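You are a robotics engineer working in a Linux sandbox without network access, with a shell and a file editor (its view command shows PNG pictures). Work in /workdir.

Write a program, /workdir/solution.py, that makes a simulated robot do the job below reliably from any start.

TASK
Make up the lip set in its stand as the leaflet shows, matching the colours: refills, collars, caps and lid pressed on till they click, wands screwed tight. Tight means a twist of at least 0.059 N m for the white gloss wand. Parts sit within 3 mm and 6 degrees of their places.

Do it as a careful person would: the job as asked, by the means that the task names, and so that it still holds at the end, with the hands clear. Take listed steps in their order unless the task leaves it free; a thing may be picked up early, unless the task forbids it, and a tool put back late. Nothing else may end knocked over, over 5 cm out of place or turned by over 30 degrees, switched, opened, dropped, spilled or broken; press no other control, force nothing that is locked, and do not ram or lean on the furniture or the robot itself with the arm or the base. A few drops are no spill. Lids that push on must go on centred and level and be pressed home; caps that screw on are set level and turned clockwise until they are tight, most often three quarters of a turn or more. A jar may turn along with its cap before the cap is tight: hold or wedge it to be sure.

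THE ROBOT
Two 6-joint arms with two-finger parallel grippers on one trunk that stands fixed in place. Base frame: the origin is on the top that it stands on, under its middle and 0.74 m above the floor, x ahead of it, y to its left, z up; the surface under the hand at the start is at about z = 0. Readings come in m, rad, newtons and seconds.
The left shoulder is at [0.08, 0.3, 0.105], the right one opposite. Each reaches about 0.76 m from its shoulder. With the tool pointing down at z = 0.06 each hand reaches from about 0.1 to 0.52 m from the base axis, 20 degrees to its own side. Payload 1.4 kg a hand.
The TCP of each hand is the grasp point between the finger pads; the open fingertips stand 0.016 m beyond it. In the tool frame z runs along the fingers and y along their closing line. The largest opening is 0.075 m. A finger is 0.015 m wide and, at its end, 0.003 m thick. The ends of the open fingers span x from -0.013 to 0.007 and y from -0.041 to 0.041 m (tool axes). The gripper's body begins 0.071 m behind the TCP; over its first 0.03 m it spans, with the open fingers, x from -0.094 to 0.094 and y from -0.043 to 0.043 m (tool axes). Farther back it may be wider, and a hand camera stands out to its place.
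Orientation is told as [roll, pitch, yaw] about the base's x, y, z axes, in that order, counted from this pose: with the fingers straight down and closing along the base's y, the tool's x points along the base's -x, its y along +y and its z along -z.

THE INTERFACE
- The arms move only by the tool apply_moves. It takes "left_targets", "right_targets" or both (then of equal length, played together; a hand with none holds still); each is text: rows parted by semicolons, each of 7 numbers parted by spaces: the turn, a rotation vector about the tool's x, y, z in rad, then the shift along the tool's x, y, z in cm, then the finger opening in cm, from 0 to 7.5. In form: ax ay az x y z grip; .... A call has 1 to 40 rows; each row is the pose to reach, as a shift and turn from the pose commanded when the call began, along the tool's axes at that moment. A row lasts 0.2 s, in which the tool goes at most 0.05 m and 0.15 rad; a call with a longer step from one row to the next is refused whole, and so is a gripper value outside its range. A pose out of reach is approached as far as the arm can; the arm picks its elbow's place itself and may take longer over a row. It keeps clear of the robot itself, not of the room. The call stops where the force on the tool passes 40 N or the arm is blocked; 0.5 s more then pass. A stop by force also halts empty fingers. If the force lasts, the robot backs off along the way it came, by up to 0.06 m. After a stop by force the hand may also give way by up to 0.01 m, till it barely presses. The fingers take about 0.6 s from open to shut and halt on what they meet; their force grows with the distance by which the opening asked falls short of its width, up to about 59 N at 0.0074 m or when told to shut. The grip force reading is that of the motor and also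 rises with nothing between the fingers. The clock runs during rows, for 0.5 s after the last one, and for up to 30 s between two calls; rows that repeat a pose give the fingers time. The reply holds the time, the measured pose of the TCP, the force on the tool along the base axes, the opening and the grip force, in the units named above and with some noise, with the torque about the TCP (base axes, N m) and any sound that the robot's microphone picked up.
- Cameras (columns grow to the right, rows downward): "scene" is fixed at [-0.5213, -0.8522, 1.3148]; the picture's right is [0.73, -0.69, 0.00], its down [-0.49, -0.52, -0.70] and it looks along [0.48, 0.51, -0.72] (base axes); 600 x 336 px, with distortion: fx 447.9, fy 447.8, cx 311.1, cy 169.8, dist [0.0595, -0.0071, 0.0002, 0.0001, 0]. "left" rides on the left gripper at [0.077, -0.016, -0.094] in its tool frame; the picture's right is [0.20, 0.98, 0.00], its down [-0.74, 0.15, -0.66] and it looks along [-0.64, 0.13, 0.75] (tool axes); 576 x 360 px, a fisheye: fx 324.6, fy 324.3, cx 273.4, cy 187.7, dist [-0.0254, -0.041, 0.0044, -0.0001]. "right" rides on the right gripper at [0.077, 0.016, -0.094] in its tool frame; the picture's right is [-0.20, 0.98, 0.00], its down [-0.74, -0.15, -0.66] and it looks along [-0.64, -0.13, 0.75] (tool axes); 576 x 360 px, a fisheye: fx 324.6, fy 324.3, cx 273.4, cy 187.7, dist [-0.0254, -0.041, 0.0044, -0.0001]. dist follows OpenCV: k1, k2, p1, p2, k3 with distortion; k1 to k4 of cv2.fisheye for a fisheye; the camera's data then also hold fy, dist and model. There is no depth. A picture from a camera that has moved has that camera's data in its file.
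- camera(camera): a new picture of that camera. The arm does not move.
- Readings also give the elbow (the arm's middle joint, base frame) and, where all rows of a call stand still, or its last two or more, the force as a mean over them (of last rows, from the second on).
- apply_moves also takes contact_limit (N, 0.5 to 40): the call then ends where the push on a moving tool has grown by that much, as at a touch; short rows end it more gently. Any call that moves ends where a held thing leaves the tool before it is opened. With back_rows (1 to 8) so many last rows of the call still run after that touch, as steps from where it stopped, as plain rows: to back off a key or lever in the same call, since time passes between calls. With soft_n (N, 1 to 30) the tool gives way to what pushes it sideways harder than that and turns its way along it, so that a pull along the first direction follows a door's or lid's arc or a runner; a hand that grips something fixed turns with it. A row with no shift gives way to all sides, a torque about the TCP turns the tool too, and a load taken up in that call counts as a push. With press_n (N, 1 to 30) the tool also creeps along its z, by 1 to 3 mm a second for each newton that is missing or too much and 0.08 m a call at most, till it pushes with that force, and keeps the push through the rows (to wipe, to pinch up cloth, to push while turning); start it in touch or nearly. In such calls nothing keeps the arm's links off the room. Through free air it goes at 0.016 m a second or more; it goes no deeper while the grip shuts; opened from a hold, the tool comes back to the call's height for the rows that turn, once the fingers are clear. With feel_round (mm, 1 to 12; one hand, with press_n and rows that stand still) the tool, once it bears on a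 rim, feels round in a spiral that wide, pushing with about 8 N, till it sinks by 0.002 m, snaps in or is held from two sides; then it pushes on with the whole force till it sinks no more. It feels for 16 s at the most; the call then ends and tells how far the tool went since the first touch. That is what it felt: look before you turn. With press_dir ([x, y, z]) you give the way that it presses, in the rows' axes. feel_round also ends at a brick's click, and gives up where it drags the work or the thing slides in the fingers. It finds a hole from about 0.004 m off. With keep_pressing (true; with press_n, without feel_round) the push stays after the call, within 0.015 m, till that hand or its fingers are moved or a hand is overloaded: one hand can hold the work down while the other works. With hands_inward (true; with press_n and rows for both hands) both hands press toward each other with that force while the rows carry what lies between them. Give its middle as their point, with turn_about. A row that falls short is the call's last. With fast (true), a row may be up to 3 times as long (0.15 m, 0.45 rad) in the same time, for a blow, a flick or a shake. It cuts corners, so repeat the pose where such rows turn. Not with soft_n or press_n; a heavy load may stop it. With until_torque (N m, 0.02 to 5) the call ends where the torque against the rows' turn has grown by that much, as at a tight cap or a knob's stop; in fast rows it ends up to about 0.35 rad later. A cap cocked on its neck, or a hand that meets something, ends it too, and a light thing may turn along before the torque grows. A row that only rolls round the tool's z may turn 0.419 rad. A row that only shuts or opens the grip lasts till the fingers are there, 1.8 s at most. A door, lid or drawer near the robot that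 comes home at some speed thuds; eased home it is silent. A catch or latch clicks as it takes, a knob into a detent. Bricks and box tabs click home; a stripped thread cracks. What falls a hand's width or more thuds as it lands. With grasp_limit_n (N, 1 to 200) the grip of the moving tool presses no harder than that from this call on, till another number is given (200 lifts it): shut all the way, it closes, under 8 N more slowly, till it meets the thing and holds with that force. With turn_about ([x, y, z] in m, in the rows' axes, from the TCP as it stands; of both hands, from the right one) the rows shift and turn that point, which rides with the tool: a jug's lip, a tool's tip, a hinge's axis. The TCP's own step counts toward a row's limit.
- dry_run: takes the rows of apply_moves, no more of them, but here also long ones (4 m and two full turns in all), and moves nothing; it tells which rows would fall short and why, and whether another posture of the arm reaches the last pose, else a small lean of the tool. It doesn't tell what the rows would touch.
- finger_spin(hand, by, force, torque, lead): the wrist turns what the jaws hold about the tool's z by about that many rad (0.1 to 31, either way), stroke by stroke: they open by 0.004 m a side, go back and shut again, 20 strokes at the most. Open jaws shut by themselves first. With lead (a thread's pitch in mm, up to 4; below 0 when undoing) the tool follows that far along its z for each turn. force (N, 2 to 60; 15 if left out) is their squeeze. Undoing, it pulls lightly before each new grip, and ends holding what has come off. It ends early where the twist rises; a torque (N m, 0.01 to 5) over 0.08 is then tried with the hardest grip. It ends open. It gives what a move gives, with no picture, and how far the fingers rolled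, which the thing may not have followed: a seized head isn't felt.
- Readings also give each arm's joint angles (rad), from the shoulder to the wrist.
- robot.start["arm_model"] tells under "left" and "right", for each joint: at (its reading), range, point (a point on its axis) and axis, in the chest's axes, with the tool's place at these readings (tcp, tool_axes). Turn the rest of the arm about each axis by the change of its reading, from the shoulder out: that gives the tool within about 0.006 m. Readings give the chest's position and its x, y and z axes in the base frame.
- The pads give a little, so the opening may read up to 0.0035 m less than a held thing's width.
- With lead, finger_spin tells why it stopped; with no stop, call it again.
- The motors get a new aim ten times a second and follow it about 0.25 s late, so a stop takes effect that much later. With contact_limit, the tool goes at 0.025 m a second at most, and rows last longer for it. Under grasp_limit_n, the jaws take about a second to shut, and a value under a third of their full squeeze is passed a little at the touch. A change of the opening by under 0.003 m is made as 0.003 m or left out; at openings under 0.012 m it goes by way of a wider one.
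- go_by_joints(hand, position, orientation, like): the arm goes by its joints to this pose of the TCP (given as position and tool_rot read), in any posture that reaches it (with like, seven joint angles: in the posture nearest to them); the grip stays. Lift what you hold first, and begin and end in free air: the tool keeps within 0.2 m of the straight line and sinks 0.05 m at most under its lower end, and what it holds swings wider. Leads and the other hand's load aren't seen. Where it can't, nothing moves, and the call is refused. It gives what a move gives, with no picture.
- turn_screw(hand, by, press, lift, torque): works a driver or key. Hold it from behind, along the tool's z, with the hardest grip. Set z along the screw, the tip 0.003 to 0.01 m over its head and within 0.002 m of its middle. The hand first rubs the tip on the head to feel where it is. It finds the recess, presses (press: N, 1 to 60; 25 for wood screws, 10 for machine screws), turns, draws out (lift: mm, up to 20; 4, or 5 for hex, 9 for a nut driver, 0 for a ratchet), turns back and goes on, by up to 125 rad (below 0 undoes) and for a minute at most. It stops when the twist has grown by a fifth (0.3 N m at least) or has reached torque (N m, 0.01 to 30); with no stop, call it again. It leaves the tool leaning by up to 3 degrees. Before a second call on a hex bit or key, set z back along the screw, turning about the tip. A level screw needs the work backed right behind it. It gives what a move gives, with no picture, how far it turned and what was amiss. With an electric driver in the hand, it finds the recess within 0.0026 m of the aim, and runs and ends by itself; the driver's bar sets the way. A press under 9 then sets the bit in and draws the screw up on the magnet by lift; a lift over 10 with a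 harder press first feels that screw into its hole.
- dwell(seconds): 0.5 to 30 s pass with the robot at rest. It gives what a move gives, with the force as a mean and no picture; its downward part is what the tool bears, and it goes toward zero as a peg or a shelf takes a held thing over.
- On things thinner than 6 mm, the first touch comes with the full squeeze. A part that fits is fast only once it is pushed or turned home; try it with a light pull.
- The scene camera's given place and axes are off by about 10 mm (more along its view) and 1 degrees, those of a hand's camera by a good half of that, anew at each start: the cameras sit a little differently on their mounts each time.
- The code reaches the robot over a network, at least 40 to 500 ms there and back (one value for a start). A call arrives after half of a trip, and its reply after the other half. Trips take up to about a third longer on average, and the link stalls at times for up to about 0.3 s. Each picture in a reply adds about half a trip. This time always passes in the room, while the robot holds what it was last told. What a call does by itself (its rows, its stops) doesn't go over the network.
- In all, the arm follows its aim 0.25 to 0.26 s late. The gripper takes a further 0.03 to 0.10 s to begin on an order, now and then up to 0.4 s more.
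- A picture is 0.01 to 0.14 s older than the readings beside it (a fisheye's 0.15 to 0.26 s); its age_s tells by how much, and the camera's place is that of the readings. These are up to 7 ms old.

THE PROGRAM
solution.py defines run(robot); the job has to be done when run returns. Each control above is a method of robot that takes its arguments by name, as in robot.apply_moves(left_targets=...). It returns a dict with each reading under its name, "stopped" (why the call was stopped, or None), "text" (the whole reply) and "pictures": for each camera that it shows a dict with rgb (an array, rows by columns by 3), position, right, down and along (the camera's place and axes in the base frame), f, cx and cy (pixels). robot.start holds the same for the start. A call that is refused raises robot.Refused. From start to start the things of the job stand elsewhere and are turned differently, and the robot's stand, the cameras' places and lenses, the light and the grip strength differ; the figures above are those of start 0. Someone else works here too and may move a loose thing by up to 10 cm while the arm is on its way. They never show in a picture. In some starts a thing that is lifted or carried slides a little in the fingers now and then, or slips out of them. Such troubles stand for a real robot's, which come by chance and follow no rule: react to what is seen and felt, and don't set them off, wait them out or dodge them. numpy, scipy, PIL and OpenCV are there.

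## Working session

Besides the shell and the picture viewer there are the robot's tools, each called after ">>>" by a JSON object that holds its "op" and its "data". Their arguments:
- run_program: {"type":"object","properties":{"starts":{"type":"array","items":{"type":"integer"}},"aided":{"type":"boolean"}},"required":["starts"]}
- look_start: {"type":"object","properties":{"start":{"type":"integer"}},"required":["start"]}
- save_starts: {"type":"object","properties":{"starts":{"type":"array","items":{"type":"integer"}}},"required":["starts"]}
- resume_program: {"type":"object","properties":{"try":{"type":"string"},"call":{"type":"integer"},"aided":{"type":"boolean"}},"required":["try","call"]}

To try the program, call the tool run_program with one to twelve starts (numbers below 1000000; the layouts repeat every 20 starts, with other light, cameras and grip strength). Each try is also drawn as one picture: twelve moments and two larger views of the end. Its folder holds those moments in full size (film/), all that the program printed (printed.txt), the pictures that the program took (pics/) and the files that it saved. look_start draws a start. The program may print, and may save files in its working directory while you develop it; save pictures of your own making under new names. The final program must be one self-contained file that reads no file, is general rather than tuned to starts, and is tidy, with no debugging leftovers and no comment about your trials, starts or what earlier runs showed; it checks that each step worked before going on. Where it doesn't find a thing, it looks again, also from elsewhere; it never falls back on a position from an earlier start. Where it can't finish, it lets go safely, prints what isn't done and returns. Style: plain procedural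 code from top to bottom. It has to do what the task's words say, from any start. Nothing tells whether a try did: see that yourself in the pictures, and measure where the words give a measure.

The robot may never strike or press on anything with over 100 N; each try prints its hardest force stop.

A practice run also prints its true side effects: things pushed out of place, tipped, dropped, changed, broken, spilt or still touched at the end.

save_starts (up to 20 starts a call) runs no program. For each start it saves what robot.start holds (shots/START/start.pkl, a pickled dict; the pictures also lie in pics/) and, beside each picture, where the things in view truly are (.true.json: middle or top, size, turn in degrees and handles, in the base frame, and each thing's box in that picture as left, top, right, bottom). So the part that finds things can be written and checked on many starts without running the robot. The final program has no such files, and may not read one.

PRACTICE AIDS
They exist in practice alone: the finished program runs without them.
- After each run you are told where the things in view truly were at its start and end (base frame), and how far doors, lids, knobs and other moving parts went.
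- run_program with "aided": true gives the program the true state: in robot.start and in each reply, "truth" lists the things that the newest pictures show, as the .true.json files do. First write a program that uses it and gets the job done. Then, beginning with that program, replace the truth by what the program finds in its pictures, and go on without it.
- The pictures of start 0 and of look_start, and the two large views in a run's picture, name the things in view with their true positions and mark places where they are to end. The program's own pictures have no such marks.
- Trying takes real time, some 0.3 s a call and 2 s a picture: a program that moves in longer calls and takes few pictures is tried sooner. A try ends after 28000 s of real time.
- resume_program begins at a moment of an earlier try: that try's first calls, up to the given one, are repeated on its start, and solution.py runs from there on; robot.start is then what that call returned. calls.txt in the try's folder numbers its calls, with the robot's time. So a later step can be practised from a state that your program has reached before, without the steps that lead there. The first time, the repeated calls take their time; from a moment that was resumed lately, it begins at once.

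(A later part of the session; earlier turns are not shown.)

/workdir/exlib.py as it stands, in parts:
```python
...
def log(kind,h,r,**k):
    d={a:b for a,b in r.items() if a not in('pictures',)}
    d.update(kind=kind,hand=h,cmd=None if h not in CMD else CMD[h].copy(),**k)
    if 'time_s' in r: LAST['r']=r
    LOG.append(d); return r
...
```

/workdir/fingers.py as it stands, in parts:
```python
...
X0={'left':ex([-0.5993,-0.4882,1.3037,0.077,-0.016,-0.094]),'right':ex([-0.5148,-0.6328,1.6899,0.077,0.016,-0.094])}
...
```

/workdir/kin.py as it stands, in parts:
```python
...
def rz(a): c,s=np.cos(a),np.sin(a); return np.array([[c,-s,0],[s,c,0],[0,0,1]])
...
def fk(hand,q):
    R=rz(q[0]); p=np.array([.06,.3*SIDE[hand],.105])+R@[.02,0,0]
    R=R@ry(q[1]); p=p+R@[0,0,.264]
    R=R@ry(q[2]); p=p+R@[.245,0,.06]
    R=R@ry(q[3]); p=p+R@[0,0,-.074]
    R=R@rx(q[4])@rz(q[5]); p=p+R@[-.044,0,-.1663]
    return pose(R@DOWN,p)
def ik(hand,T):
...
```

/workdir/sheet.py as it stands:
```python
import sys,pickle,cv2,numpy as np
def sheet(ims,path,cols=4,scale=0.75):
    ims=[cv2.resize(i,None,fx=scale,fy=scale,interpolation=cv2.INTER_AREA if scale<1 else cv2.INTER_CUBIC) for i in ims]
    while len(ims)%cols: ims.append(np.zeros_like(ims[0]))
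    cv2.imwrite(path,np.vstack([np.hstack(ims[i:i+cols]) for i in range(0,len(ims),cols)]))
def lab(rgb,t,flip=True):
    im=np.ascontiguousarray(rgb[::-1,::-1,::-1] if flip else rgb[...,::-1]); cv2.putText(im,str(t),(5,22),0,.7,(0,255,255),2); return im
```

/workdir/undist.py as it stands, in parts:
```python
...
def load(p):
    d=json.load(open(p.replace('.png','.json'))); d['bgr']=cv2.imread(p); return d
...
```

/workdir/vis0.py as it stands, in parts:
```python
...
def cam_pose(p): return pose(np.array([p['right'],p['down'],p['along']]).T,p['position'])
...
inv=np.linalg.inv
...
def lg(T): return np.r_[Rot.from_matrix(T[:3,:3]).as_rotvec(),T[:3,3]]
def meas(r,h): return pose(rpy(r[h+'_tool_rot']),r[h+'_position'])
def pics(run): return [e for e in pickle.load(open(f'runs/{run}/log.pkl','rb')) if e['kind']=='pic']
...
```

>>> {"op": "run_program", "data": {"starts": [2,12,15]}}

```text
start 2: the program ran to its end; ended at 151 s after 77 calls; force stops 0; side effects: none; picture: runs/009_start2/film.png
truly, at the start (base frame, m): stone lip set stand middle [0.358, -0.017, 0.015], turned -9.0 degrees; red lipstick case middle [0.316, 0.196, 0.026], turned 92.0 degrees; pink lipstick case middle [0.312, 0.32, 0.026], turned 92.0 degrees; purple lipstick case middle [0.314, 0.258, 0.026], turned 92.0 degrees; orange gloss tube middle [0.394, -0.246, 0.044], turned 87.0 degrees; brown gloss tube middle [0.391, -0.307, 0.044], turned 87.0 degrees; teal gloss tube middle [0.397, -0.184, 0.044], turned 87.0 degrees; green balm pot middle [0.335, 0.377, 0.02], turned 92.0 degrees; red lipstick refill middle [0.384, 0.26, 0.029], turned 92.0 degrees; gold lipstick cap middle [0.452, 0.324, 0.032], turned 92.0 degrees; pink lipstick refill middle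 [0.386, 0.198, 0.029], turned 92.0 degrees; gold lipstick cap middle [0.454, 0.262, 0.032], turned 92.0 degrees; purple lipstick refill middle [0.382, 0.322, 0.029], turned 92.0 degrees; gold lipstick cap middle [0.456, 0.2, 0.032], turned 92.0 degrees; gold gloss collar middle [0.327, -0.18, 0.01], turned 87.0 degrees; white gloss wand middle [0.469, -0.187, 0.05], turned 87.0 degrees
truly, at the end (base frame, m): stone lip set stand middle [0.358, -0.017, 0.015], turned -9.0 degrees; red lipstick case middle [0.316, 0.196, 0.026], turned 92.0 degrees; pink lipstick case middle [0.312, 0.32, 0.026], turned 92.0 degrees; purple lipstick case middle [0.314, 0.258, 0.026], turned 92.0 degrees; orange gloss tube middle [0.394, -0.246, 0.044], turned 87.0 degrees; brown gloss tube middle [0.391, -0.307, 0.044], turned 87.0 degrees; teal gloss tube middle [0.397, -0.184, 0.044], turned 87.0 degrees; green balm pot middle [0.335, 0.377, 0.02], turned 92.0 degrees; red lipstick refill middle [0.384, 0.26, 0.029], turned 92.0 degrees; gold lipstick cap middle [0.452, 0.324, 0.032], turned 92.0 degrees; pink lipstick refill middle [0.386, 0.198, 0.029], turned 92.0 degrees; gold lipstick cap middle [0.454, 0.262, 0.032], turned 92.0 degrees; purple lipstick refill middle [0.382, 0.322, 0.029], turned 92.0 degrees; gold lipstick cap middle [0.456, 0.2, 0.032], turned 92.0 degrees; gold gloss collar middle [0.327, -0.18, 0.01], turned 87.0 degrees; white gloss wand middle [0.469, -0.187, 0.05], turned 87.0 degrees
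-2.8]
 [-11.2  -0.2  -1.5   1.   -4.3  -4.9  -7.8  -6.4  -8.5  -9.1]
 [ -2.9  -1.9  -2.1   2.   -1.5  -2.9   1.3  -1.8   0.4   1.6]
 [ -0.6   0.1   1.   -1.9  -2.6   2.5   0.2  -4.2  -0.2   0.1]]
dither mean [-0.2 -2.5 -2.6  0.7  2.7  2.5] std [2.  1.4 2.6 2.6 1.4 1.8]
[[-0.6 -1.1 -1.9 -1.9  0.5 -2.7  3.6 -2.1  1.4  2.4]
 [-3.7 -0.1 -2.8 -1.7 -2.6 -0.8 -1.2 -3.8 -5.1 -3. ]
 [-4.6 -1.9 -6.  -1.3 -4.  -3.4 -2.8 -1.6 -4.   3.9]
 [-5.2 -0.6 -2.  -0.2  2.6  2.   2.3  3.4  3.6  1.1]
 [ 2.9  4.   2.8  4.4  2.   4.6  1.1  3.4  1.9  0.3]
 [ 1.8  2.9  4.4  4.9  2.5  0.4 -0.6  1.6  5.1  1.6]]
dither2 mean [ 2.  -1.7 -2.1  2.4  0.3  0.7] std [1.3 2.  3.1 2.5 1.3 1.5]
[[ 2.7  0.3  1.3  3.8  0.6  2.1  1.1  2.   2.1  4.4]
 [-2.4 -5.6 -1.4 -4.5  0.8 -0.1  1.  -1.4 -1.2 -2.6]
 [-2.   3.7 -3.3  0.7 -0.6 -1.1 -8.3 -3.4 -1.8 -5.1]
 [-0.   1.8  7.3  1.9  0.2  3.6  3.7 -0.5  0.6  5.8]
 [ 1.   2.5  1.1  0.3  0.3  1.5 -0.2 -0.6 -0.7 -2.5]
 [ 1.   1.9  2.7 -1.2  1.7 -1.2  1.   1.2  1.7 -2.2]]
pulse mean [-0.4 -1.5 -4.2 -1.6  0.8  0.4] std [1.5 1.8 2.5 1.8 1.3 2.1]
[[ 0.6 -3.  -0.2  1.3  1.1 -2.5 -2.   0.3  0.5  0.4]
 [-3.2 -2.1  0.4 -0.7 -0.5 -5.1 -3.7 -0.8  0.   0.7]
 [-1.7 -2.9 -4.8 -9.5 -5.7 -1.7 -0.5 -4.8 -5.6 -4.7]
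 [-5.4 -1.8 -2.1  1.5 -0.5 -0.7 -2.9 -3.   0.2 -1.4]
 [-0.2  2.   0.8 -1.5  0.7  2.7  2.4  1.  -0.9  0.6]
 [ 0.   5.   0.2 -2.7 -0.2  2.2  0.9 -0.6 -2.4  1.7]]
0 [ 170.3 -169.6   41.1] [4.64, 2.26, 1.1] [0.01, 0.11, 0.04] [  5.1 -14.6  14.  -13.   -7.8  -8.7]
5 [ 170.8 -168.7   36.9] [3.61, 1.47, 1.49] [0.0, 0.06, 0.08] [ 5.2 -6.9 13.  -9.6 -9.2 -8.8]
10 [ 170.9 -168.4   32.9] [2.36, 1.18, 2.0] [-0.04, 0.07, 0.04] [  4.4   0.   12.7 -10.2  -8.9  -7.9]
15 [ 171.4 -168.3   29.3] [1.95, -0.02, 2.13] [0.01, 0.1, 0.05] [  5.5   8.4  13.1 -12.   -8.5  -9.1]
20 [ 171.4 -168.    24.4] [1.42, -1.32, 2.99] [-0.05, 0.11, 0.04] [ 4.3 13.5 10.3 -9.3 -8.2 -7.9]
25 [ 171.7 -167.3   20.2] [1.54, -0.99, 2.79] [-0.05, 0.07, 0.07] [  2.7  14.7  13.3 -11.5  -8.1  -8.3]
30 [ 170.5 -168.5   15.8] [1.23, -0.97, 5.31] [0.03, 0.04, 0.03] [  2.9  17.1  12.9 -19.5  -8.4  -6.5]
35 [ 170.5 -168.4   15.6] [0.81, -0.77, 9.73] [-0.02, 0.04, 0.04] [  2.6  27.3  25.6 -42.4  -8.4  -6.2]
40 [ 170.6 -168.5   15.3] [0.3, -0.04, 15.55] [-0.04, 0.05, 0.01] [  3.2  38.2  37.4 -65.1  -8.4  -6.8]
45 [ 170.6 -168.7   15.2] [0.09, -0.15, 20.27] [-0.02, 0.02, 0.06] [  3.9  50.7  49.  -89.1  -8.4  -7.5]
50 [ 169.9 -168.6   14. ] [1.0, -0.6, 25.34] [0.07, -0.07, 0.02] [   0.5   58.2   59.2 -111.    -7.6   -4.1]

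start 12: the program ran to its end; ended at 157 s after 77 calls; force stops 0; side effects: none; picture: runs/009_start12/film.png
truly, at the start (base frame, m): stone lip set stand middle [0.337, -0.039, 0.015], turned 148.0 degrees; red lipstick case middle [0.308, 0.132, 0.026], turned 90.0 degrees; pink lipstick case middle [0.308, 0.256, 0.026], turned 90.0 degrees; purple lipstick case middle [0.308, 0.194, 0.026], turned 90.0 degrees; orange gloss tube middle [0.386, -0.318, 0.044], turned 83.0 degrees; brown gloss tube middle [0.378, -0.379, 0.044], turned 83.0 degrees; teal gloss tube middle [0.393, -0.256, 0.044], turned 83.0 degrees; green balm pot middle [0.333, 0.313, 0.02], turned 90.0 degrees; red lipstick refill middle [0.378, 0.194, 0.029], turned 90.0 degrees; gold lipstick cap middle [0.448, 0.256, 0.032], turned 90.0 degrees; pink lipstick refill middle [0.378, 0.132, 0.029], turned 90.0 degrees; gold lipstick cap middle [0.448, 0.194, 0.032], turned 90.0 degrees; purple lipstick refill middle [0.378, 0.256, 0.029], turned 90.0 degrees; gold lipstick cap middle [0.448, 0.132, 0.032], turned 90.0 degrees; gold gloss collar middle [0.324, -0.247, 0.01], turned 83.0 degrees; white gloss wand middle [0.465, -0.265, 0.05], turned 83.0 degrees
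truly, at the end (base frame, m): stone lip set stand middle [0.337, -0.039, 0.015], turned 148.0 degrees; red lipstick case middle [0.308, 0.132, 0.026], turned 90.0 degrees; pink lipstick case middle [0.308, 0.256, 0.026], turned 90.0 degrees; purple lipstick case middle [0.308, 0.194, 0.026], turned 90.0 degrees; orange gloss tube middle [0.386, -0.318, 0.044], turned 83.0 degrees; brown gloss tube middle [0.378, -0.379, 0.044], turned 83.0 degrees; teal gloss tube middle [0.393, -0.256, 0.044], turned 83.0 degrees; green balm pot middle [0.333, 0.313, 0.02], turned 90.0 degrees; red lipstick refill middle [0.378, 0.194, 0.029], turned 90.0 degrees; gold lipstick cap middle [0.448, 0.256, 0.032], turned 90.0 degrees; pink lipstick refill middle [0.378, 0.132, 0.029], turned 90.0 degrees; gold lipstick cap middle [0.448, 0.194, 0.032], turned 90.0 degrees; purple lipstick refill middle [0.378, 0.256, 0.029], turned 90.0 degrees; gold lipstick cap middle [0.448, 0.132, 0.032], turned 90.0 degrees; gold gloss collar middle [0.324, -0.247, 0.01], turned 83.0 degrees; white gloss wand middle [0.465, -0.265, 0.05], turned 83.0 degrees
 -0.7]
 [-3.  -0.9 -1.9 -2.6 -3.7  0.7 -1.2  0.  -3.3 -0.7]]
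dither mean [-1.2 -2.7  2.5 -0.3  1.7  2.4] std [1.2 1.8 2.4 1.5 0.9 1.4]
[[-2.3 -2.4 -2.9 -2.2  0.3 -1.   0.7 -1.3 -0.1 -0.8]
 [-2.   0.7 -4.5 -0.7 -3.9 -1.7 -2.7 -4.3 -5.4 -3. ]
 [-3.5  1.5  2.6  3.9  3.7  3.   4.7  2.7  1.2  5.5]
 [-2.1 -0.9 -3.   1.5  0.2  0.5 -1.7  1.5  1.7 -0.4]
 [ 1.5  2.7  1.2  3.1  1.7  2.5  1.5  1.4  1.4 -0.2]
 [ 0.6  2.2  2.5  5.2  1.8  0.8  2.3  1.8  2.6  4.7]]
dither2 mean [ 0.3  0.4 -3.2  1.6  0.4  0.7] std [1.3 3.2 4.9 2.8 1.1 1. ]
[[ -0.6  -0.6   2.1   1.3   0.6   1.5   0.5   1.6  -0.8  -2.1]
 [ -0.6  -2.2   1.9   0.2  -0.1   2.8   5.7  -3.9  -4.1   4.6]
 [ -6.6  -5.9  -2.1   0.7  -5.9  -4.1 -12.7   5.4   2.8  -3.8]
 [  3.8   5.8  -3.3   2.1   0.3   0.7   6.4  -0.8   0.1   0.5]
 [ -0.1   0.5  -0.1   0.4  -2.    0.8  -0.2   1.3   2.4   0.7]
 [  0.3   0.8  -0.2   0.3  -1.2   0.4   1.5   1.6   2.6   0.3]]
pulse mean [-1.3 -2.5 -3.1 -1.2 -0.3  1.9] std [1.5 4.6 6.  3.8 1.7 1.1]
[[ -1.3   1.2  -2.8   1.2  -2.5   0.1  -3.2  -2.4  -2.2  -1.4]
 [  0.4  -4.    2.6   0.4 -10.7 -10.2  -4.   -2.8   0.    3.3]
 [ -4.3  -2.6  -6.8 -11.6   8.1   7.1  -3.7  -3.4  -4.   -9.5]
 [ -1.5  -5.4  -1.2   4.4  -5.1  -7.5   1.4   1.6  -2.3   3.8]
 [  0.8  -0.7   2.2  -4.1  -0.    0.1  -2.5   0.4   0.9  -0.4]
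 [  1.9  -0.2   2.6   0.4   1.4   3.6   2.    3.    2.2   2.5]]
0 [ 169.8 -169.3   41.9] [4.88, 1.88, 1.17] [-0.01, 0.07, 0.05] [  6.1 -14.9  17.1 -17.6 -11.9  -7.7]
5 [ 170.6 -168.3   38.4] [3.62, 1.49, 1.25] [-0.02, 0.07, 0.06] [  4.6  -8.3  19.9 -18.  -10.4  -6.2]
10 [ 170.  -169.    33.8] [2.28, 1.41, 1.94] [0.04, 0.12, 0.05] [  6.    1.7  14.4 -17.4 -12.1  -7.6]
15 [ 171.1 -167.8   30.6] [1.04, 0.02, 2.27] [-0.02, 0.09, 0.07] [  6.4  10.1  17.2 -17.6 -12.5  -8. ]
20 [ 170.7 -168.1   25. ] [0.93, -0.51, 2.65] [0.01, 0.1, 0.05] [  5.9  11.7  13.5 -15.4 -12.5  -7.5]
25 [ 171.  -167.4   20.5] [0.78, -0.68, 2.67] [-0.03, 0.1, 0.08] [  4.7  11.4  16.3 -16.9 -12.4  -6.3]
30 [ 170.6 -168.2   16.8] [0.29, 0.09, 5.24] [-0.04, 0.06, 0.01] [  5.6  14.9  18.6 -25.8 -11.6  -5.2]
35 [ 170.3 -167.9   16.7] [1.26, -0.19, 10.62] [0.0, 0.12, 0.05] [  3.2  25.5  31.4 -49.2 -11.5  -4.8]
40 [ 170.2 -167.8   16.5] [1.13, -0.45, 15.87] [-0.07, 0.15, 0.04] [  2.5  36.5  43.6 -72.4 -11.5  -4.1]
45 [ 170.1 -167.8   16.3] [0.85, -1.09, 21.76] [-0.04, 0.12, 0.0] [  2.2  48.5  55.1 -95.8 -11.5  -3.8]
50 [ 169.3 -168.8   14.8] [1.32, -0.42, 26.42] [-0.02, 0.12, 0.02] [   2.1   53.8   65.1 -120.1  -11.1   -3.7]

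start 15: the program ran to its end; ended at 169 s after 77 calls; force stops 0; side effects: none; picture: runs/009_start15/film.png
truly, at the start (base frame, m): stone lip set stand middle [0.436, -0.042, 0.015], turned -102.0 degrees; red lipstick case middle [0.309, 0.15, 0.026], turned 88.0 degrees; pink lipstick case middle [0.313, 0.274, 0.026], turned 88.0 degrees; purple lipstick case middle [0.311, 0.212, 0.026], turned 88.0 degrees; orange gloss tube middle [0.397, -0.305, 0.044], turned 93.0 degrees; brown gloss tube middle [0.4, -0.367, 0.044], turned 93.0 degrees; teal gloss tube middle [0.394, -0.243, 0.044], turned 93.0 degrees; green balm pot middle [0.34, 0.33, 0.02], turned 88.0 degrees; red lipstick refill middle [0.381, 0.209, 0.029], turned 88.0 degrees; gold lipstick cap middle [0.453, 0.269, 0.032], turned 88.0 degrees; pink lipstick refill middle [0.379, 0.147, 0.029], turned 88.0 degrees; gold lipstick cap middle [0.451, 0.207, 0.032], turned 88.0 degrees; purple lipstick refill middle [0.383, 0.271, 0.029], turned 88.0 degrees; gold lipstick cap middle [0.449, 0.145, 0.032], turned 88.0 degrees; gold gloss collar middle [0.324, -0.246, 0.01], turned 93.0 degrees; white gloss wand middle [0.466, -0.239, 0.05], turned 93.0 degrees
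truly, at the end (base frame, m): stone lip set stand middle [0.436, -0.042, 0.015], turned -102.0 degrees; red lipstick case middle [0.309, 0.15, 0.026], turned 88.0 degrees; pink lipstick case middle [0.313, 0.274, 0.026], turned 88.0 degrees; purple lipstick case middle [0.311, 0.212, 0.026], turned 88.0 degrees; orange gloss tube middle [0.397, -0.305, 0.044], turned 93.0 degrees; brown gloss tube middle [0.4, -0.367, 0.044], turned 93.0 degrees; teal gloss tube middle [0.394, -0.243, 0.044], turned 93.0 degrees; green balm pot middle [0.34, 0.33, 0.02], turned 88.0 degrees; red lipstick refill middle [0.381, 0.209, 0.029], turned 88.0 degrees; gold lipstick cap middle [0.453, 0.269, 0.032], turned 88.0 degrees; pink lipstick refill middle [0.379, 0.147, 0.029], turned 88.0 degrees; gold lipstick cap middle [0.451, 0.207, 0.032], turned 88.0 degrees; purple lipstick refill middle [0.383, 0.271, 0.029], turned 88.0 degrees; gold lipstick cap middle [0.449, 0.145, 0.032], turned 88.0 degrees; gold gloss collar middle [0.324, -0.246, 0.01], turned 93.0 degrees; white gloss wand middle [0.466, -0.239, 0.05], turned 93.0 degrees

 [  8.9  -1.6  -1.9   0.5   1.1   1.6  -3.6  -2.3  -1.    1.4]]
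dither mean [ 0.8  0.1 -3.   0.8  1.7  0.4] std [2.  3.9 2.3 2.4 1.1 2. ]
[[-2.8  0.8 -0.8  2.5  2.6 -2.1  3.5  1.8  2.3  0.5]
 [ 5.1  7.7  0.9  1.  -1.   1.4 -1.8 -2.5 -5.8 -4. ]
 [-6.9 -4.7 -5.4 -1.1 -2.9 -3.4 -1.3 -3.6 -3.1  1.9]
 [ 5.2  0.3  0.7  1.7 -3.1  3.7  2.3  1.1 -1.7 -1.9]
 [ 2.4  3.1  1.7  1.2  2.1  3.2  1.8  2.3 -0.3 -0.1]
 [ 3.1 -0.9 -0.6 -1.4  2.4 -1.1 -2.5 -0.3  2.1  3.4]]
dither2 mean [ 1.  -1.2 -0.3  0.  -0.6  0.7] std [2.2 4.  4.8 4.1 1.1 2.1]
[[  3.2   0.6  -3.   -0.1  -2.5   2.8   2.4   1.5   3.6   1.2]
 [ -3.3   1.5  -2.5   1.9  -1.9  -6.6   2.2   6.2  -2.6  -7.4]
 [  1.7  -2.2   4.9  -1.4  -2.4   5.3   1.  -12.2  -0.8   3.7]
 [  2.1  -5.5   3.2   2.6   0.6  -6.4  -0.8   7.7   0.9  -4.1]
 [ -2.3  -0.9   0.5   0.3  -0.5  -0.7   1.3  -0.1  -2.1  -1.7]
 [  0.5  -2.4   6.   -0.3   1.8   1.1  -0.4  -0.2  -0.7   1.9]]
pulse mean [-0.9 -5.2 -3.   0.5  0.8  2.7] std [1.8 5.4 6.6 4.  1.  1.5]
[[ -1.4  -3.5  -1.8   1.9  -1.5  -1.    0.5   2.3  -1.6  -2.7]
 [ -6.6  -2.2  -1.7  -6.5 -16.2  -6.6  -6.4  -6.4   6.7  -6.4]
 [ -6.9  -9.2  -5.7  -5.7   8.7   5.    5.7  -8.7 -10.8  -1.9]
 [  3.2   1.5   3.9   2.5  -3.1  -3.   -8.4   3.5   4.8   0.1]
 [  2.1   0.1   2.   -0.1   0.7  -0.3   1.1  -0.5   0.7   2.1]
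 [  2.    4.5   1.7  -0.3   4.3   2.6   4.3   1.2   2.7   3.7]]
0 [ 171.5 -169.    40.7] [4.01, 2.15, 1.52] [-0.01, 0.04, 0.04] [ 10.3 -14.9  13.5  -7.  -10.5  -9.9]
5 [ 170.7 -169.6   37.2] [4.1, 1.98, 1.59] [0.01, 0.05, 0.06] [  9.7  -6.4  13.3 -13.2 -11.4 -11.3]
10 [ 171.2 -168.3   33.9] [3.23, 1.02, 1.96] [-0.04, 0.07, 0.03] [  5.9   0.6  16.5 -14.5  -9.9  -9.5]
15 [ 172.2 -167.1   29.2] [1.55, -0.31, 2.78] [0.0, 0.13, 0.05] [  6.6   7.8  14.   -7.2 -11.2 -10.3]
20 [ 172.4 -167.1   24.7] [0.85, -0.04, 2.88] [-0.01, 0.06, 0.01] [  7.3  10.8  14.2  -8.4 -11.1 -10.9]
25 [ 172.  -167.3   20.7] [1.0, -0.29, 2.84] [-0.03, 0.05, 0.04] [  6.5  15.   15.2 -13.5 -11.1 -10.1]
30 [ 170.7 -168.4   16.6] [0.93, -0.66, 4.95] [-0.02, 0.1, 0.05] [  5.6  19.   15.  -22.3 -11.4  -9.2]
35 [ 170.8 -168.4   16.4] [0.4, -0.17, 9.88] [0.02, 0.06, 0.05] [  5.9  29.3  27.6 -45.2 -11.4  -9.5]
40 [ 170.8 -168.3   16.2] [0.28, -0.84, 16.13] [-0.01, 0.01, 0.0] [  4.8  40.   40.1 -68.4 -10.3  -8.4]
45 [ 170.8 -168.3   16.1] [0.0, -0.97, 21.21] [0.03, 0.0, 0.03] [  4.9  49.7  53.5 -93.6 -10.5  -8.5]
50 [ 170.2 -169.2   14.7] [0.87, -0.52, 26.02] [-0.04, 0.03, 0.07] [   5.2   54.4   64.5 -118.3  -10.    -8.8]
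```

```bash
cd /workdir && for s in 2 12 15; do head -6 runs/009_start$s/printed.txt; grep mean runs/009_start$s/printed.txt | head -2; done; sed -n 7,20p runs/009_start12/printed.txt
python - <<'E'
from vis0 import *
np.set_printoptions(precision=3,suppress=True,linewidth=200)
def jac(h,q):
    T=fk(h,q); J=[]
    for e in np.eye(6):
        U=fk(h,q+e*1e-6); J.append(np.r_[U[:3,3]-T[:3,3],Rot.from_matrix(U[:3,:3]@T[:3,:3].T).as_rotvec()]/1e-6)
    return np.array(J).T
for s in(2,12,15):
    L=[e for e in pickle.load(open(f'runs/009_start{s}/log.pkl','rb')) if e.get('tag')=='press']; h='right'; A=[];B=[]
    for e in L[6:10]:
        q=ik(h,meas(e,h)); A.append(ik(h,e['cmd'])-q); B.append(-jac(h,q).T@np.r_[e[h+'_mean force'],e[h+'_moment']])
    A=np.array(A);B=np.array(B); print((B[-1]-B[0])/(A[-1]-A[0]),B[-1]/A[-1])
E
```

```text
rest [[ 0.6  0.8  0.8  0.6  0.6  0.6  0.5  0.5  0.5  0.5]
 [ 0.1  0.3  0.4  0.7  0.7  0.7  1.   1.   1.1  1.1]
 [-0.1 -0.4 -0.8 -1.3 -1.7 -1.7 -2.5 -2.5 -2.9 -2.9]
 [ 0.1  0.2  0.6  0.7  1.1  1.1  1.6  1.6  2.   2. ]
 [ 2.2  2.2  2.2  2.2  2.2  2.2  2.2  2.2  2.2  2.2]
 [ 1.4  1.2  1.2  1.4  1.4  1.4  1.5  1.5  1.5  1.5]]
runup mean [ 0.3 -4.  -2.5 -1.4  1.5  4.8] std [0.9 4.4 5.3 3.5 1.5 1. ]
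runup fast mean [-0.6 -0.2 -2.5 -5.3 -0.8 -0.6] std [0.8 2.7 5.  3.9 1.8 1.8]
rest [[ 0.9  0.9  0.9  1.7  1.7  1.5  1.5  1.5  1.5  1.5]
 [ 1.9 -0.  -0.  -0.2 -0.2  0.2  0.2  0.2  0.2  0.2]
 [-2.4  0.   0.   0.2  0.2 -0.2 -0.6 -0.6 -0.6 -0.6]
 [ 2.5  0.   0.  -0.  -0.   0.1  0.5  0.5  0.5  0.5]
 [ 1.8  1.9  1.9  1.7  1.7  1.8  1.8  1.8  1.8  1.8]
 [-0.9 -0.9 -0.9 -1.6 -1.6 -1.5 -1.5 -1.5 -1.5 -1.5]]
runup mean [-0.2 -1.9 -5.2  1.1 -0.4  3.6] std [1.4 3.3 3.6 2.2 1.9 1. ]
runup fast mean [-2.  -0.4 -3.7 -2.9 -2.7 -1.6] std [1.9 3.7 4.  1.8 1.3 1.4]
rest [[ 4.1  4.1  4.1  4.1  4.1  4.1  4.1  4.1  4.1  4.1]
 [ 0.7  0.7  0.7  0.7  1.3 -0.7 -0.6 -0.6 -0.6 -0.6]
 [-0.9 -0.9 -0.9 -1.3 -2.   0.4  0.   0.   0.   0. ]
 [ 1.3  1.3  1.3  1.7  1.8 -0.7 -0.3 -0.3 -0.3 -0.3]
 [ 1.9  1.9  1.9  1.9  1.9  2.   2.   2.   2.   2. ]
 [-0.1 -0.1 -0.1 -0.1 -0.1 -0.1 -0.1 -0.1 -0.1 -0.1]]
runup mean [ 0.  -3.1 -5.8  2.1  0.9  3.2] std [1.  2.1 3.1 3.7 1.9 1.4]
runup fast mean [-0.3  2.1 -4.3 -3.7 -0.6  0.3] std [3.1 3.7 4.7 4.5 1.3 3.3]
runup mean [-0.2 -1.9 -5.2  1.1 -0.4  3.6] std [1.4 3.3 3.6 2.2 1.9 1. ]
[[ 1.1  0.2 -0.1 -0.3 -2.  -1.4 -2.9  1.   0.8  1.5]
 [ 2.1 -2.4 -5.8  0.3 -8.3 -0.3 -1.3  1.3  0.6 -5. ]
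 [-4.3 -6.5 -8.1 -7.3  1.8 -9.5 -6.  -6.3 -7.1  1.4]
 [ 2.9  5.1  1.5  0.3  0.2  2.7  0.2 -0.7  1.9 -3.1]
 [-1.6  0.2 -1.8  0.4 -1.7 -0.2  2.8 -2.3  2.9 -2.5]
 [ 3.3  2.5  3.6  3.1  3.3  4.6  5.4  1.8  4.5  3.5]]
runup fast mean [-2.  -0.4 -3.7 -2.9 -2.7 -1.6] std [1.9 3.7 4.  1.8 1.3 1.4]
[[ 0.7  0.8 -3.1 -2.6 -0.2 -1.5 -3.1 -5.4 -3.3 -2.3]
 [ 5.3 -6.8 -6.3  2.6  1.  -0.8  2.6 -2.6  0.3  0.3]
 [-2.3  3.4 -0.1 -9.  -3.6 -0.4 -7.6 -8.9 -7.1 -1.3]
 [-1.3 -3.3 -6.  -3.5 -0.9 -3.4 -1.5 -0.3 -2.9 -5.5]
 [-2.7 -5.  -3.3 -3.  -2.8 -1.1 -4.  -1.2 -3.2 -0.7]
 [-3.  -0.9 -1.9 -2.6 -3.7  0.7 -1.2  0.  -3.3 -0.7]]
[ -279.084    66.432    74.816     9.723 23923.961   -37.8  ] [-8.173 60.004 75.694  9.875  6.575  7.923]
[ -63.398   72.288   77.61    12.259 7251.797  -25.118] [105.722  65.49   69.405  11.333  -5.266  12.404]
[ 105.213   81.453   73.006   10.933 -121.823   70.198] [15.733 63.991 69.096 11.053  0.375  5.846]
```

```bash
cd /workdir && python - <<'E'
from vis0 import *
np.set_printoptions(precision=2,suppress=True,linewidth=200)
BP=np.array([.0075,.018,.010,.015,.016,.02]); BM=np.array([.006,.027,.018,.016,.016,.02]); mid=(BP-BM)/2
for s in(2,12,15):
    L=pickle.load(open(f'runs/009_start{s}/log.pkl','rb')); h='right'
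    print('rest',np.array([np.array(e[h+'_position'])-L[2][h+'_position'] for e in L if e['kind']=='dwell']).T*1e3)
    for name in['runup','runup fast','dither','dither2','pulse']:
        E=[]
        for e in L:
            if e.get('tag')==name:
                q=ik(h,e['cmd'])-mid; E.append(rz(-q[0])@(np.array(e[h+'_position'])-fk(h,q)[:3,3])*1e3)
        print(s,name,np.mean(E,0),np.std(E,0))
np.set_printoptions(precision=4)
for s in range(5):
    d=pickle.load(open(f'shots/{s}/start.pkl','rb'))
    print([lg(inv(meas(d,h))@cam_pose(d['pictures'][h])) for h in('left','right')])
print(L[5]['text'])
E
```

```text
rest [[0.  0.  0.  0.1 0.1 0.1 0.2 0.2 0.2 0.2]
 [0.  0.1 0.1 0.1 0.1 0.1 0.1 0.1 0.1 0.1]
 [0.1 0.1 0.2 0.2 0.3 0.3 0.4 0.4 0.5 0.5]]
2 runup [0.82 0.15 1.85] [0.86 0.39 0.95]
2 runup fast [ 1.87 -0.31  0.65] [0.75 0.38 0.78]
2 dither [0.36 0.27 1.42] [0.97 0.52 0.81]
2 dither2 [-0.15  0.7   1.09] [0.78 0.39 0.61]
2 pulse [ 1.32 -0.01  1.5 ] [0.43 0.4  0.45]
rest [[ 0.   0.   0.  -0.2 -0.2 -0.1 -0.1 -0.1 -0.1 -0.1]
 [ 0.   0.   0.   0.2  0.2  0.2  0.2  0.2  0.2  0.2]
 [ 0.   0.   0.   0.   0.   0.   0.1  0.1  0.1  0.1]]
12 runup [ 0.89 -0.29  1.89] [0.74 0.45 0.89]
12 runup fast [ 1.53 -1.06  1.04] [0.85 0.6  1.07]
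12 dither [-0.58 -0.23  0.24] [0.74 0.39 0.77]
12 dither2 [0.37 0.15 0.67] [0.92 0.43 0.92]
12 pulse [ 0.94 -0.58  1.54] [0.88 0.48 0.58]
rest [[0.  0.  0.  0.  0.1 0.1 0.1 0.1 0.1 0.1]
 [0.1 0.1 0.1 0.1 0.2 0.2 0.2 0.2 0.2 0.2]
 [0.1 0.1 0.1 0.2 0.2 0.2 0.3 0.3 0.3 0.3]]
15 runup [0.74 0.02 2.42] [0.53 0.39 0.54]
15 runup fast [ 1.95 -0.21  0.38] [0.94 1.14 1.47]
15 dither [0.5  0.55 0.73] [0.61 0.67 0.99]
15 dither2 [0.02 0.2  0.46] [0.99 0.73 0.75]
15 pulse [ 0.43 -0.28  2.39] [0.92 0.59 1.28]
[array([-0.5984, -0.4879,  1.3042,  0.0769, -0.0162, -0.0923]), array([-0.5142, -0.6327,  1.6919,  0.0772,  0.0152, -0.0933])]
[array([-0.5982, -0.4892,  1.3016,  0.0772, -0.0157, -0.0922]), array([-0.5139, -0.6363,  1.688 ,  0.0765,  0.017 , -0.0934])]
[array([-0.5988, -0.4884,  1.3044,  0.0776, -0.0155, -0.092 ]), array([-0.5144, -0.6329,  1.6894,  0.0773,  0.0172, -0.093 ])]
[array([-0.5958, -0.4881,  1.304 ,  0.0771, -0.0156, -0.0922]), array([-0.5109, -0.6337,  1.6899,  0.0765,  0.016 , -0.0931])]
[array([-0.6018, -0.4883,  1.3022,  0.0778, -0.0164, -0.0916]), array([-0.5174, -0.631 ,  1.6878,  0.0787,  0.017 , -0.0933])]
time_s: 7.9
left_position: [0.3975, 0.2921, 0.1046]
left_tool_rot: [-0.014, 0.013, 0.002]
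left_ft_force: [0.3, -0.4, -0.2]
left_mean force: [0.03, 0.15, -0.09]
left_moment: [0.0, -0.04, 0.0]
left_finger_gap: 0.0749
left_grip_force: 0.0
left_joint angles: [0.014, 0.438, 0.0, 1.37, 1.344, 1.557, 0.016]
left_elbow: [0.1919, 0.2979, 0.344]
right_position: [0.3277, -0.0955, 0.1283]
right_tool_rot: [0.012, -0.162, 0.695]
right_ft_force: [-0.2, -0.2, -0.6]
right_mean force: [-0.03, 0.0, -0.33]
right_moment: [0.02, 0.0, 0.03]
right_finger_gap: 0.0749
right_grip_force: 0.0
right_joint angles: [0.648, 0.267, 0.0, 1.492, 1.22, 1.552, -0.045]
right_elbow: [0.131, -0.246, 0.3601]
chest position: [0.0, -0.0002, 0.1051]
chest axes: [[1.0, 0.0, 0.0], [0.0, 1.0, 0.0], [0.0, 0.0, 1.0]]
```

```bash
cd /workdir && python - <<'E'
from vis0 import *
from fingers import X0
np.set_printoptions(precision=4,suppress=True,linewidth=200)
for run in ['008_start0','008_start3','006_start0']:
    P=pics(run)
    for e in P[:3]: print(lg(inv(meas(e['reading'],e['hand']))@cam_pose(e['pic'])))
E
ls runs/004_start0/pics | head -40; python - <<'E'
import cv2,glob,numpy as np
from sheet import *
fs=sorted(glob.glob('runs/003_start0/pics/*.png')); print(len(fs))
sheet([lab(cv2.imread(f)[...,::-1],f[-14:]) for f in fs if 'scene' not in f][:16],'v/a.png',4,.7)
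E
```

```text
[-0.5148 -0.633   1.6899  0.0784  0.0154 -0.0939]
[-0.5152 -0.6323  1.6901  0.0784  0.0153 -0.0939]
[-0.5128 -0.6333  1.69    0.0779  0.0153 -0.094 ]
[-0.5128 -0.6319  1.6909  0.0777  0.0152 -0.0931]
[-0.5131 -0.6312  1.6911  0.0777  0.0152 -0.0931]
[-0.5135 -0.6304  1.6914  0.0774  0.0148 -0.0931]
[-0.5984 -0.4892  1.3048  0.0771 -0.016  -0.0921]
[-0.5997 -0.4892  1.3054  0.077  -0.016  -0.0921]
[-0.5985 -0.4885  1.3041  0.0775 -0.0163 -0.092 ]
000_left.json
000_left.png
000_right.json
000_right.png
000_scene.json
000_scene.png
9
```

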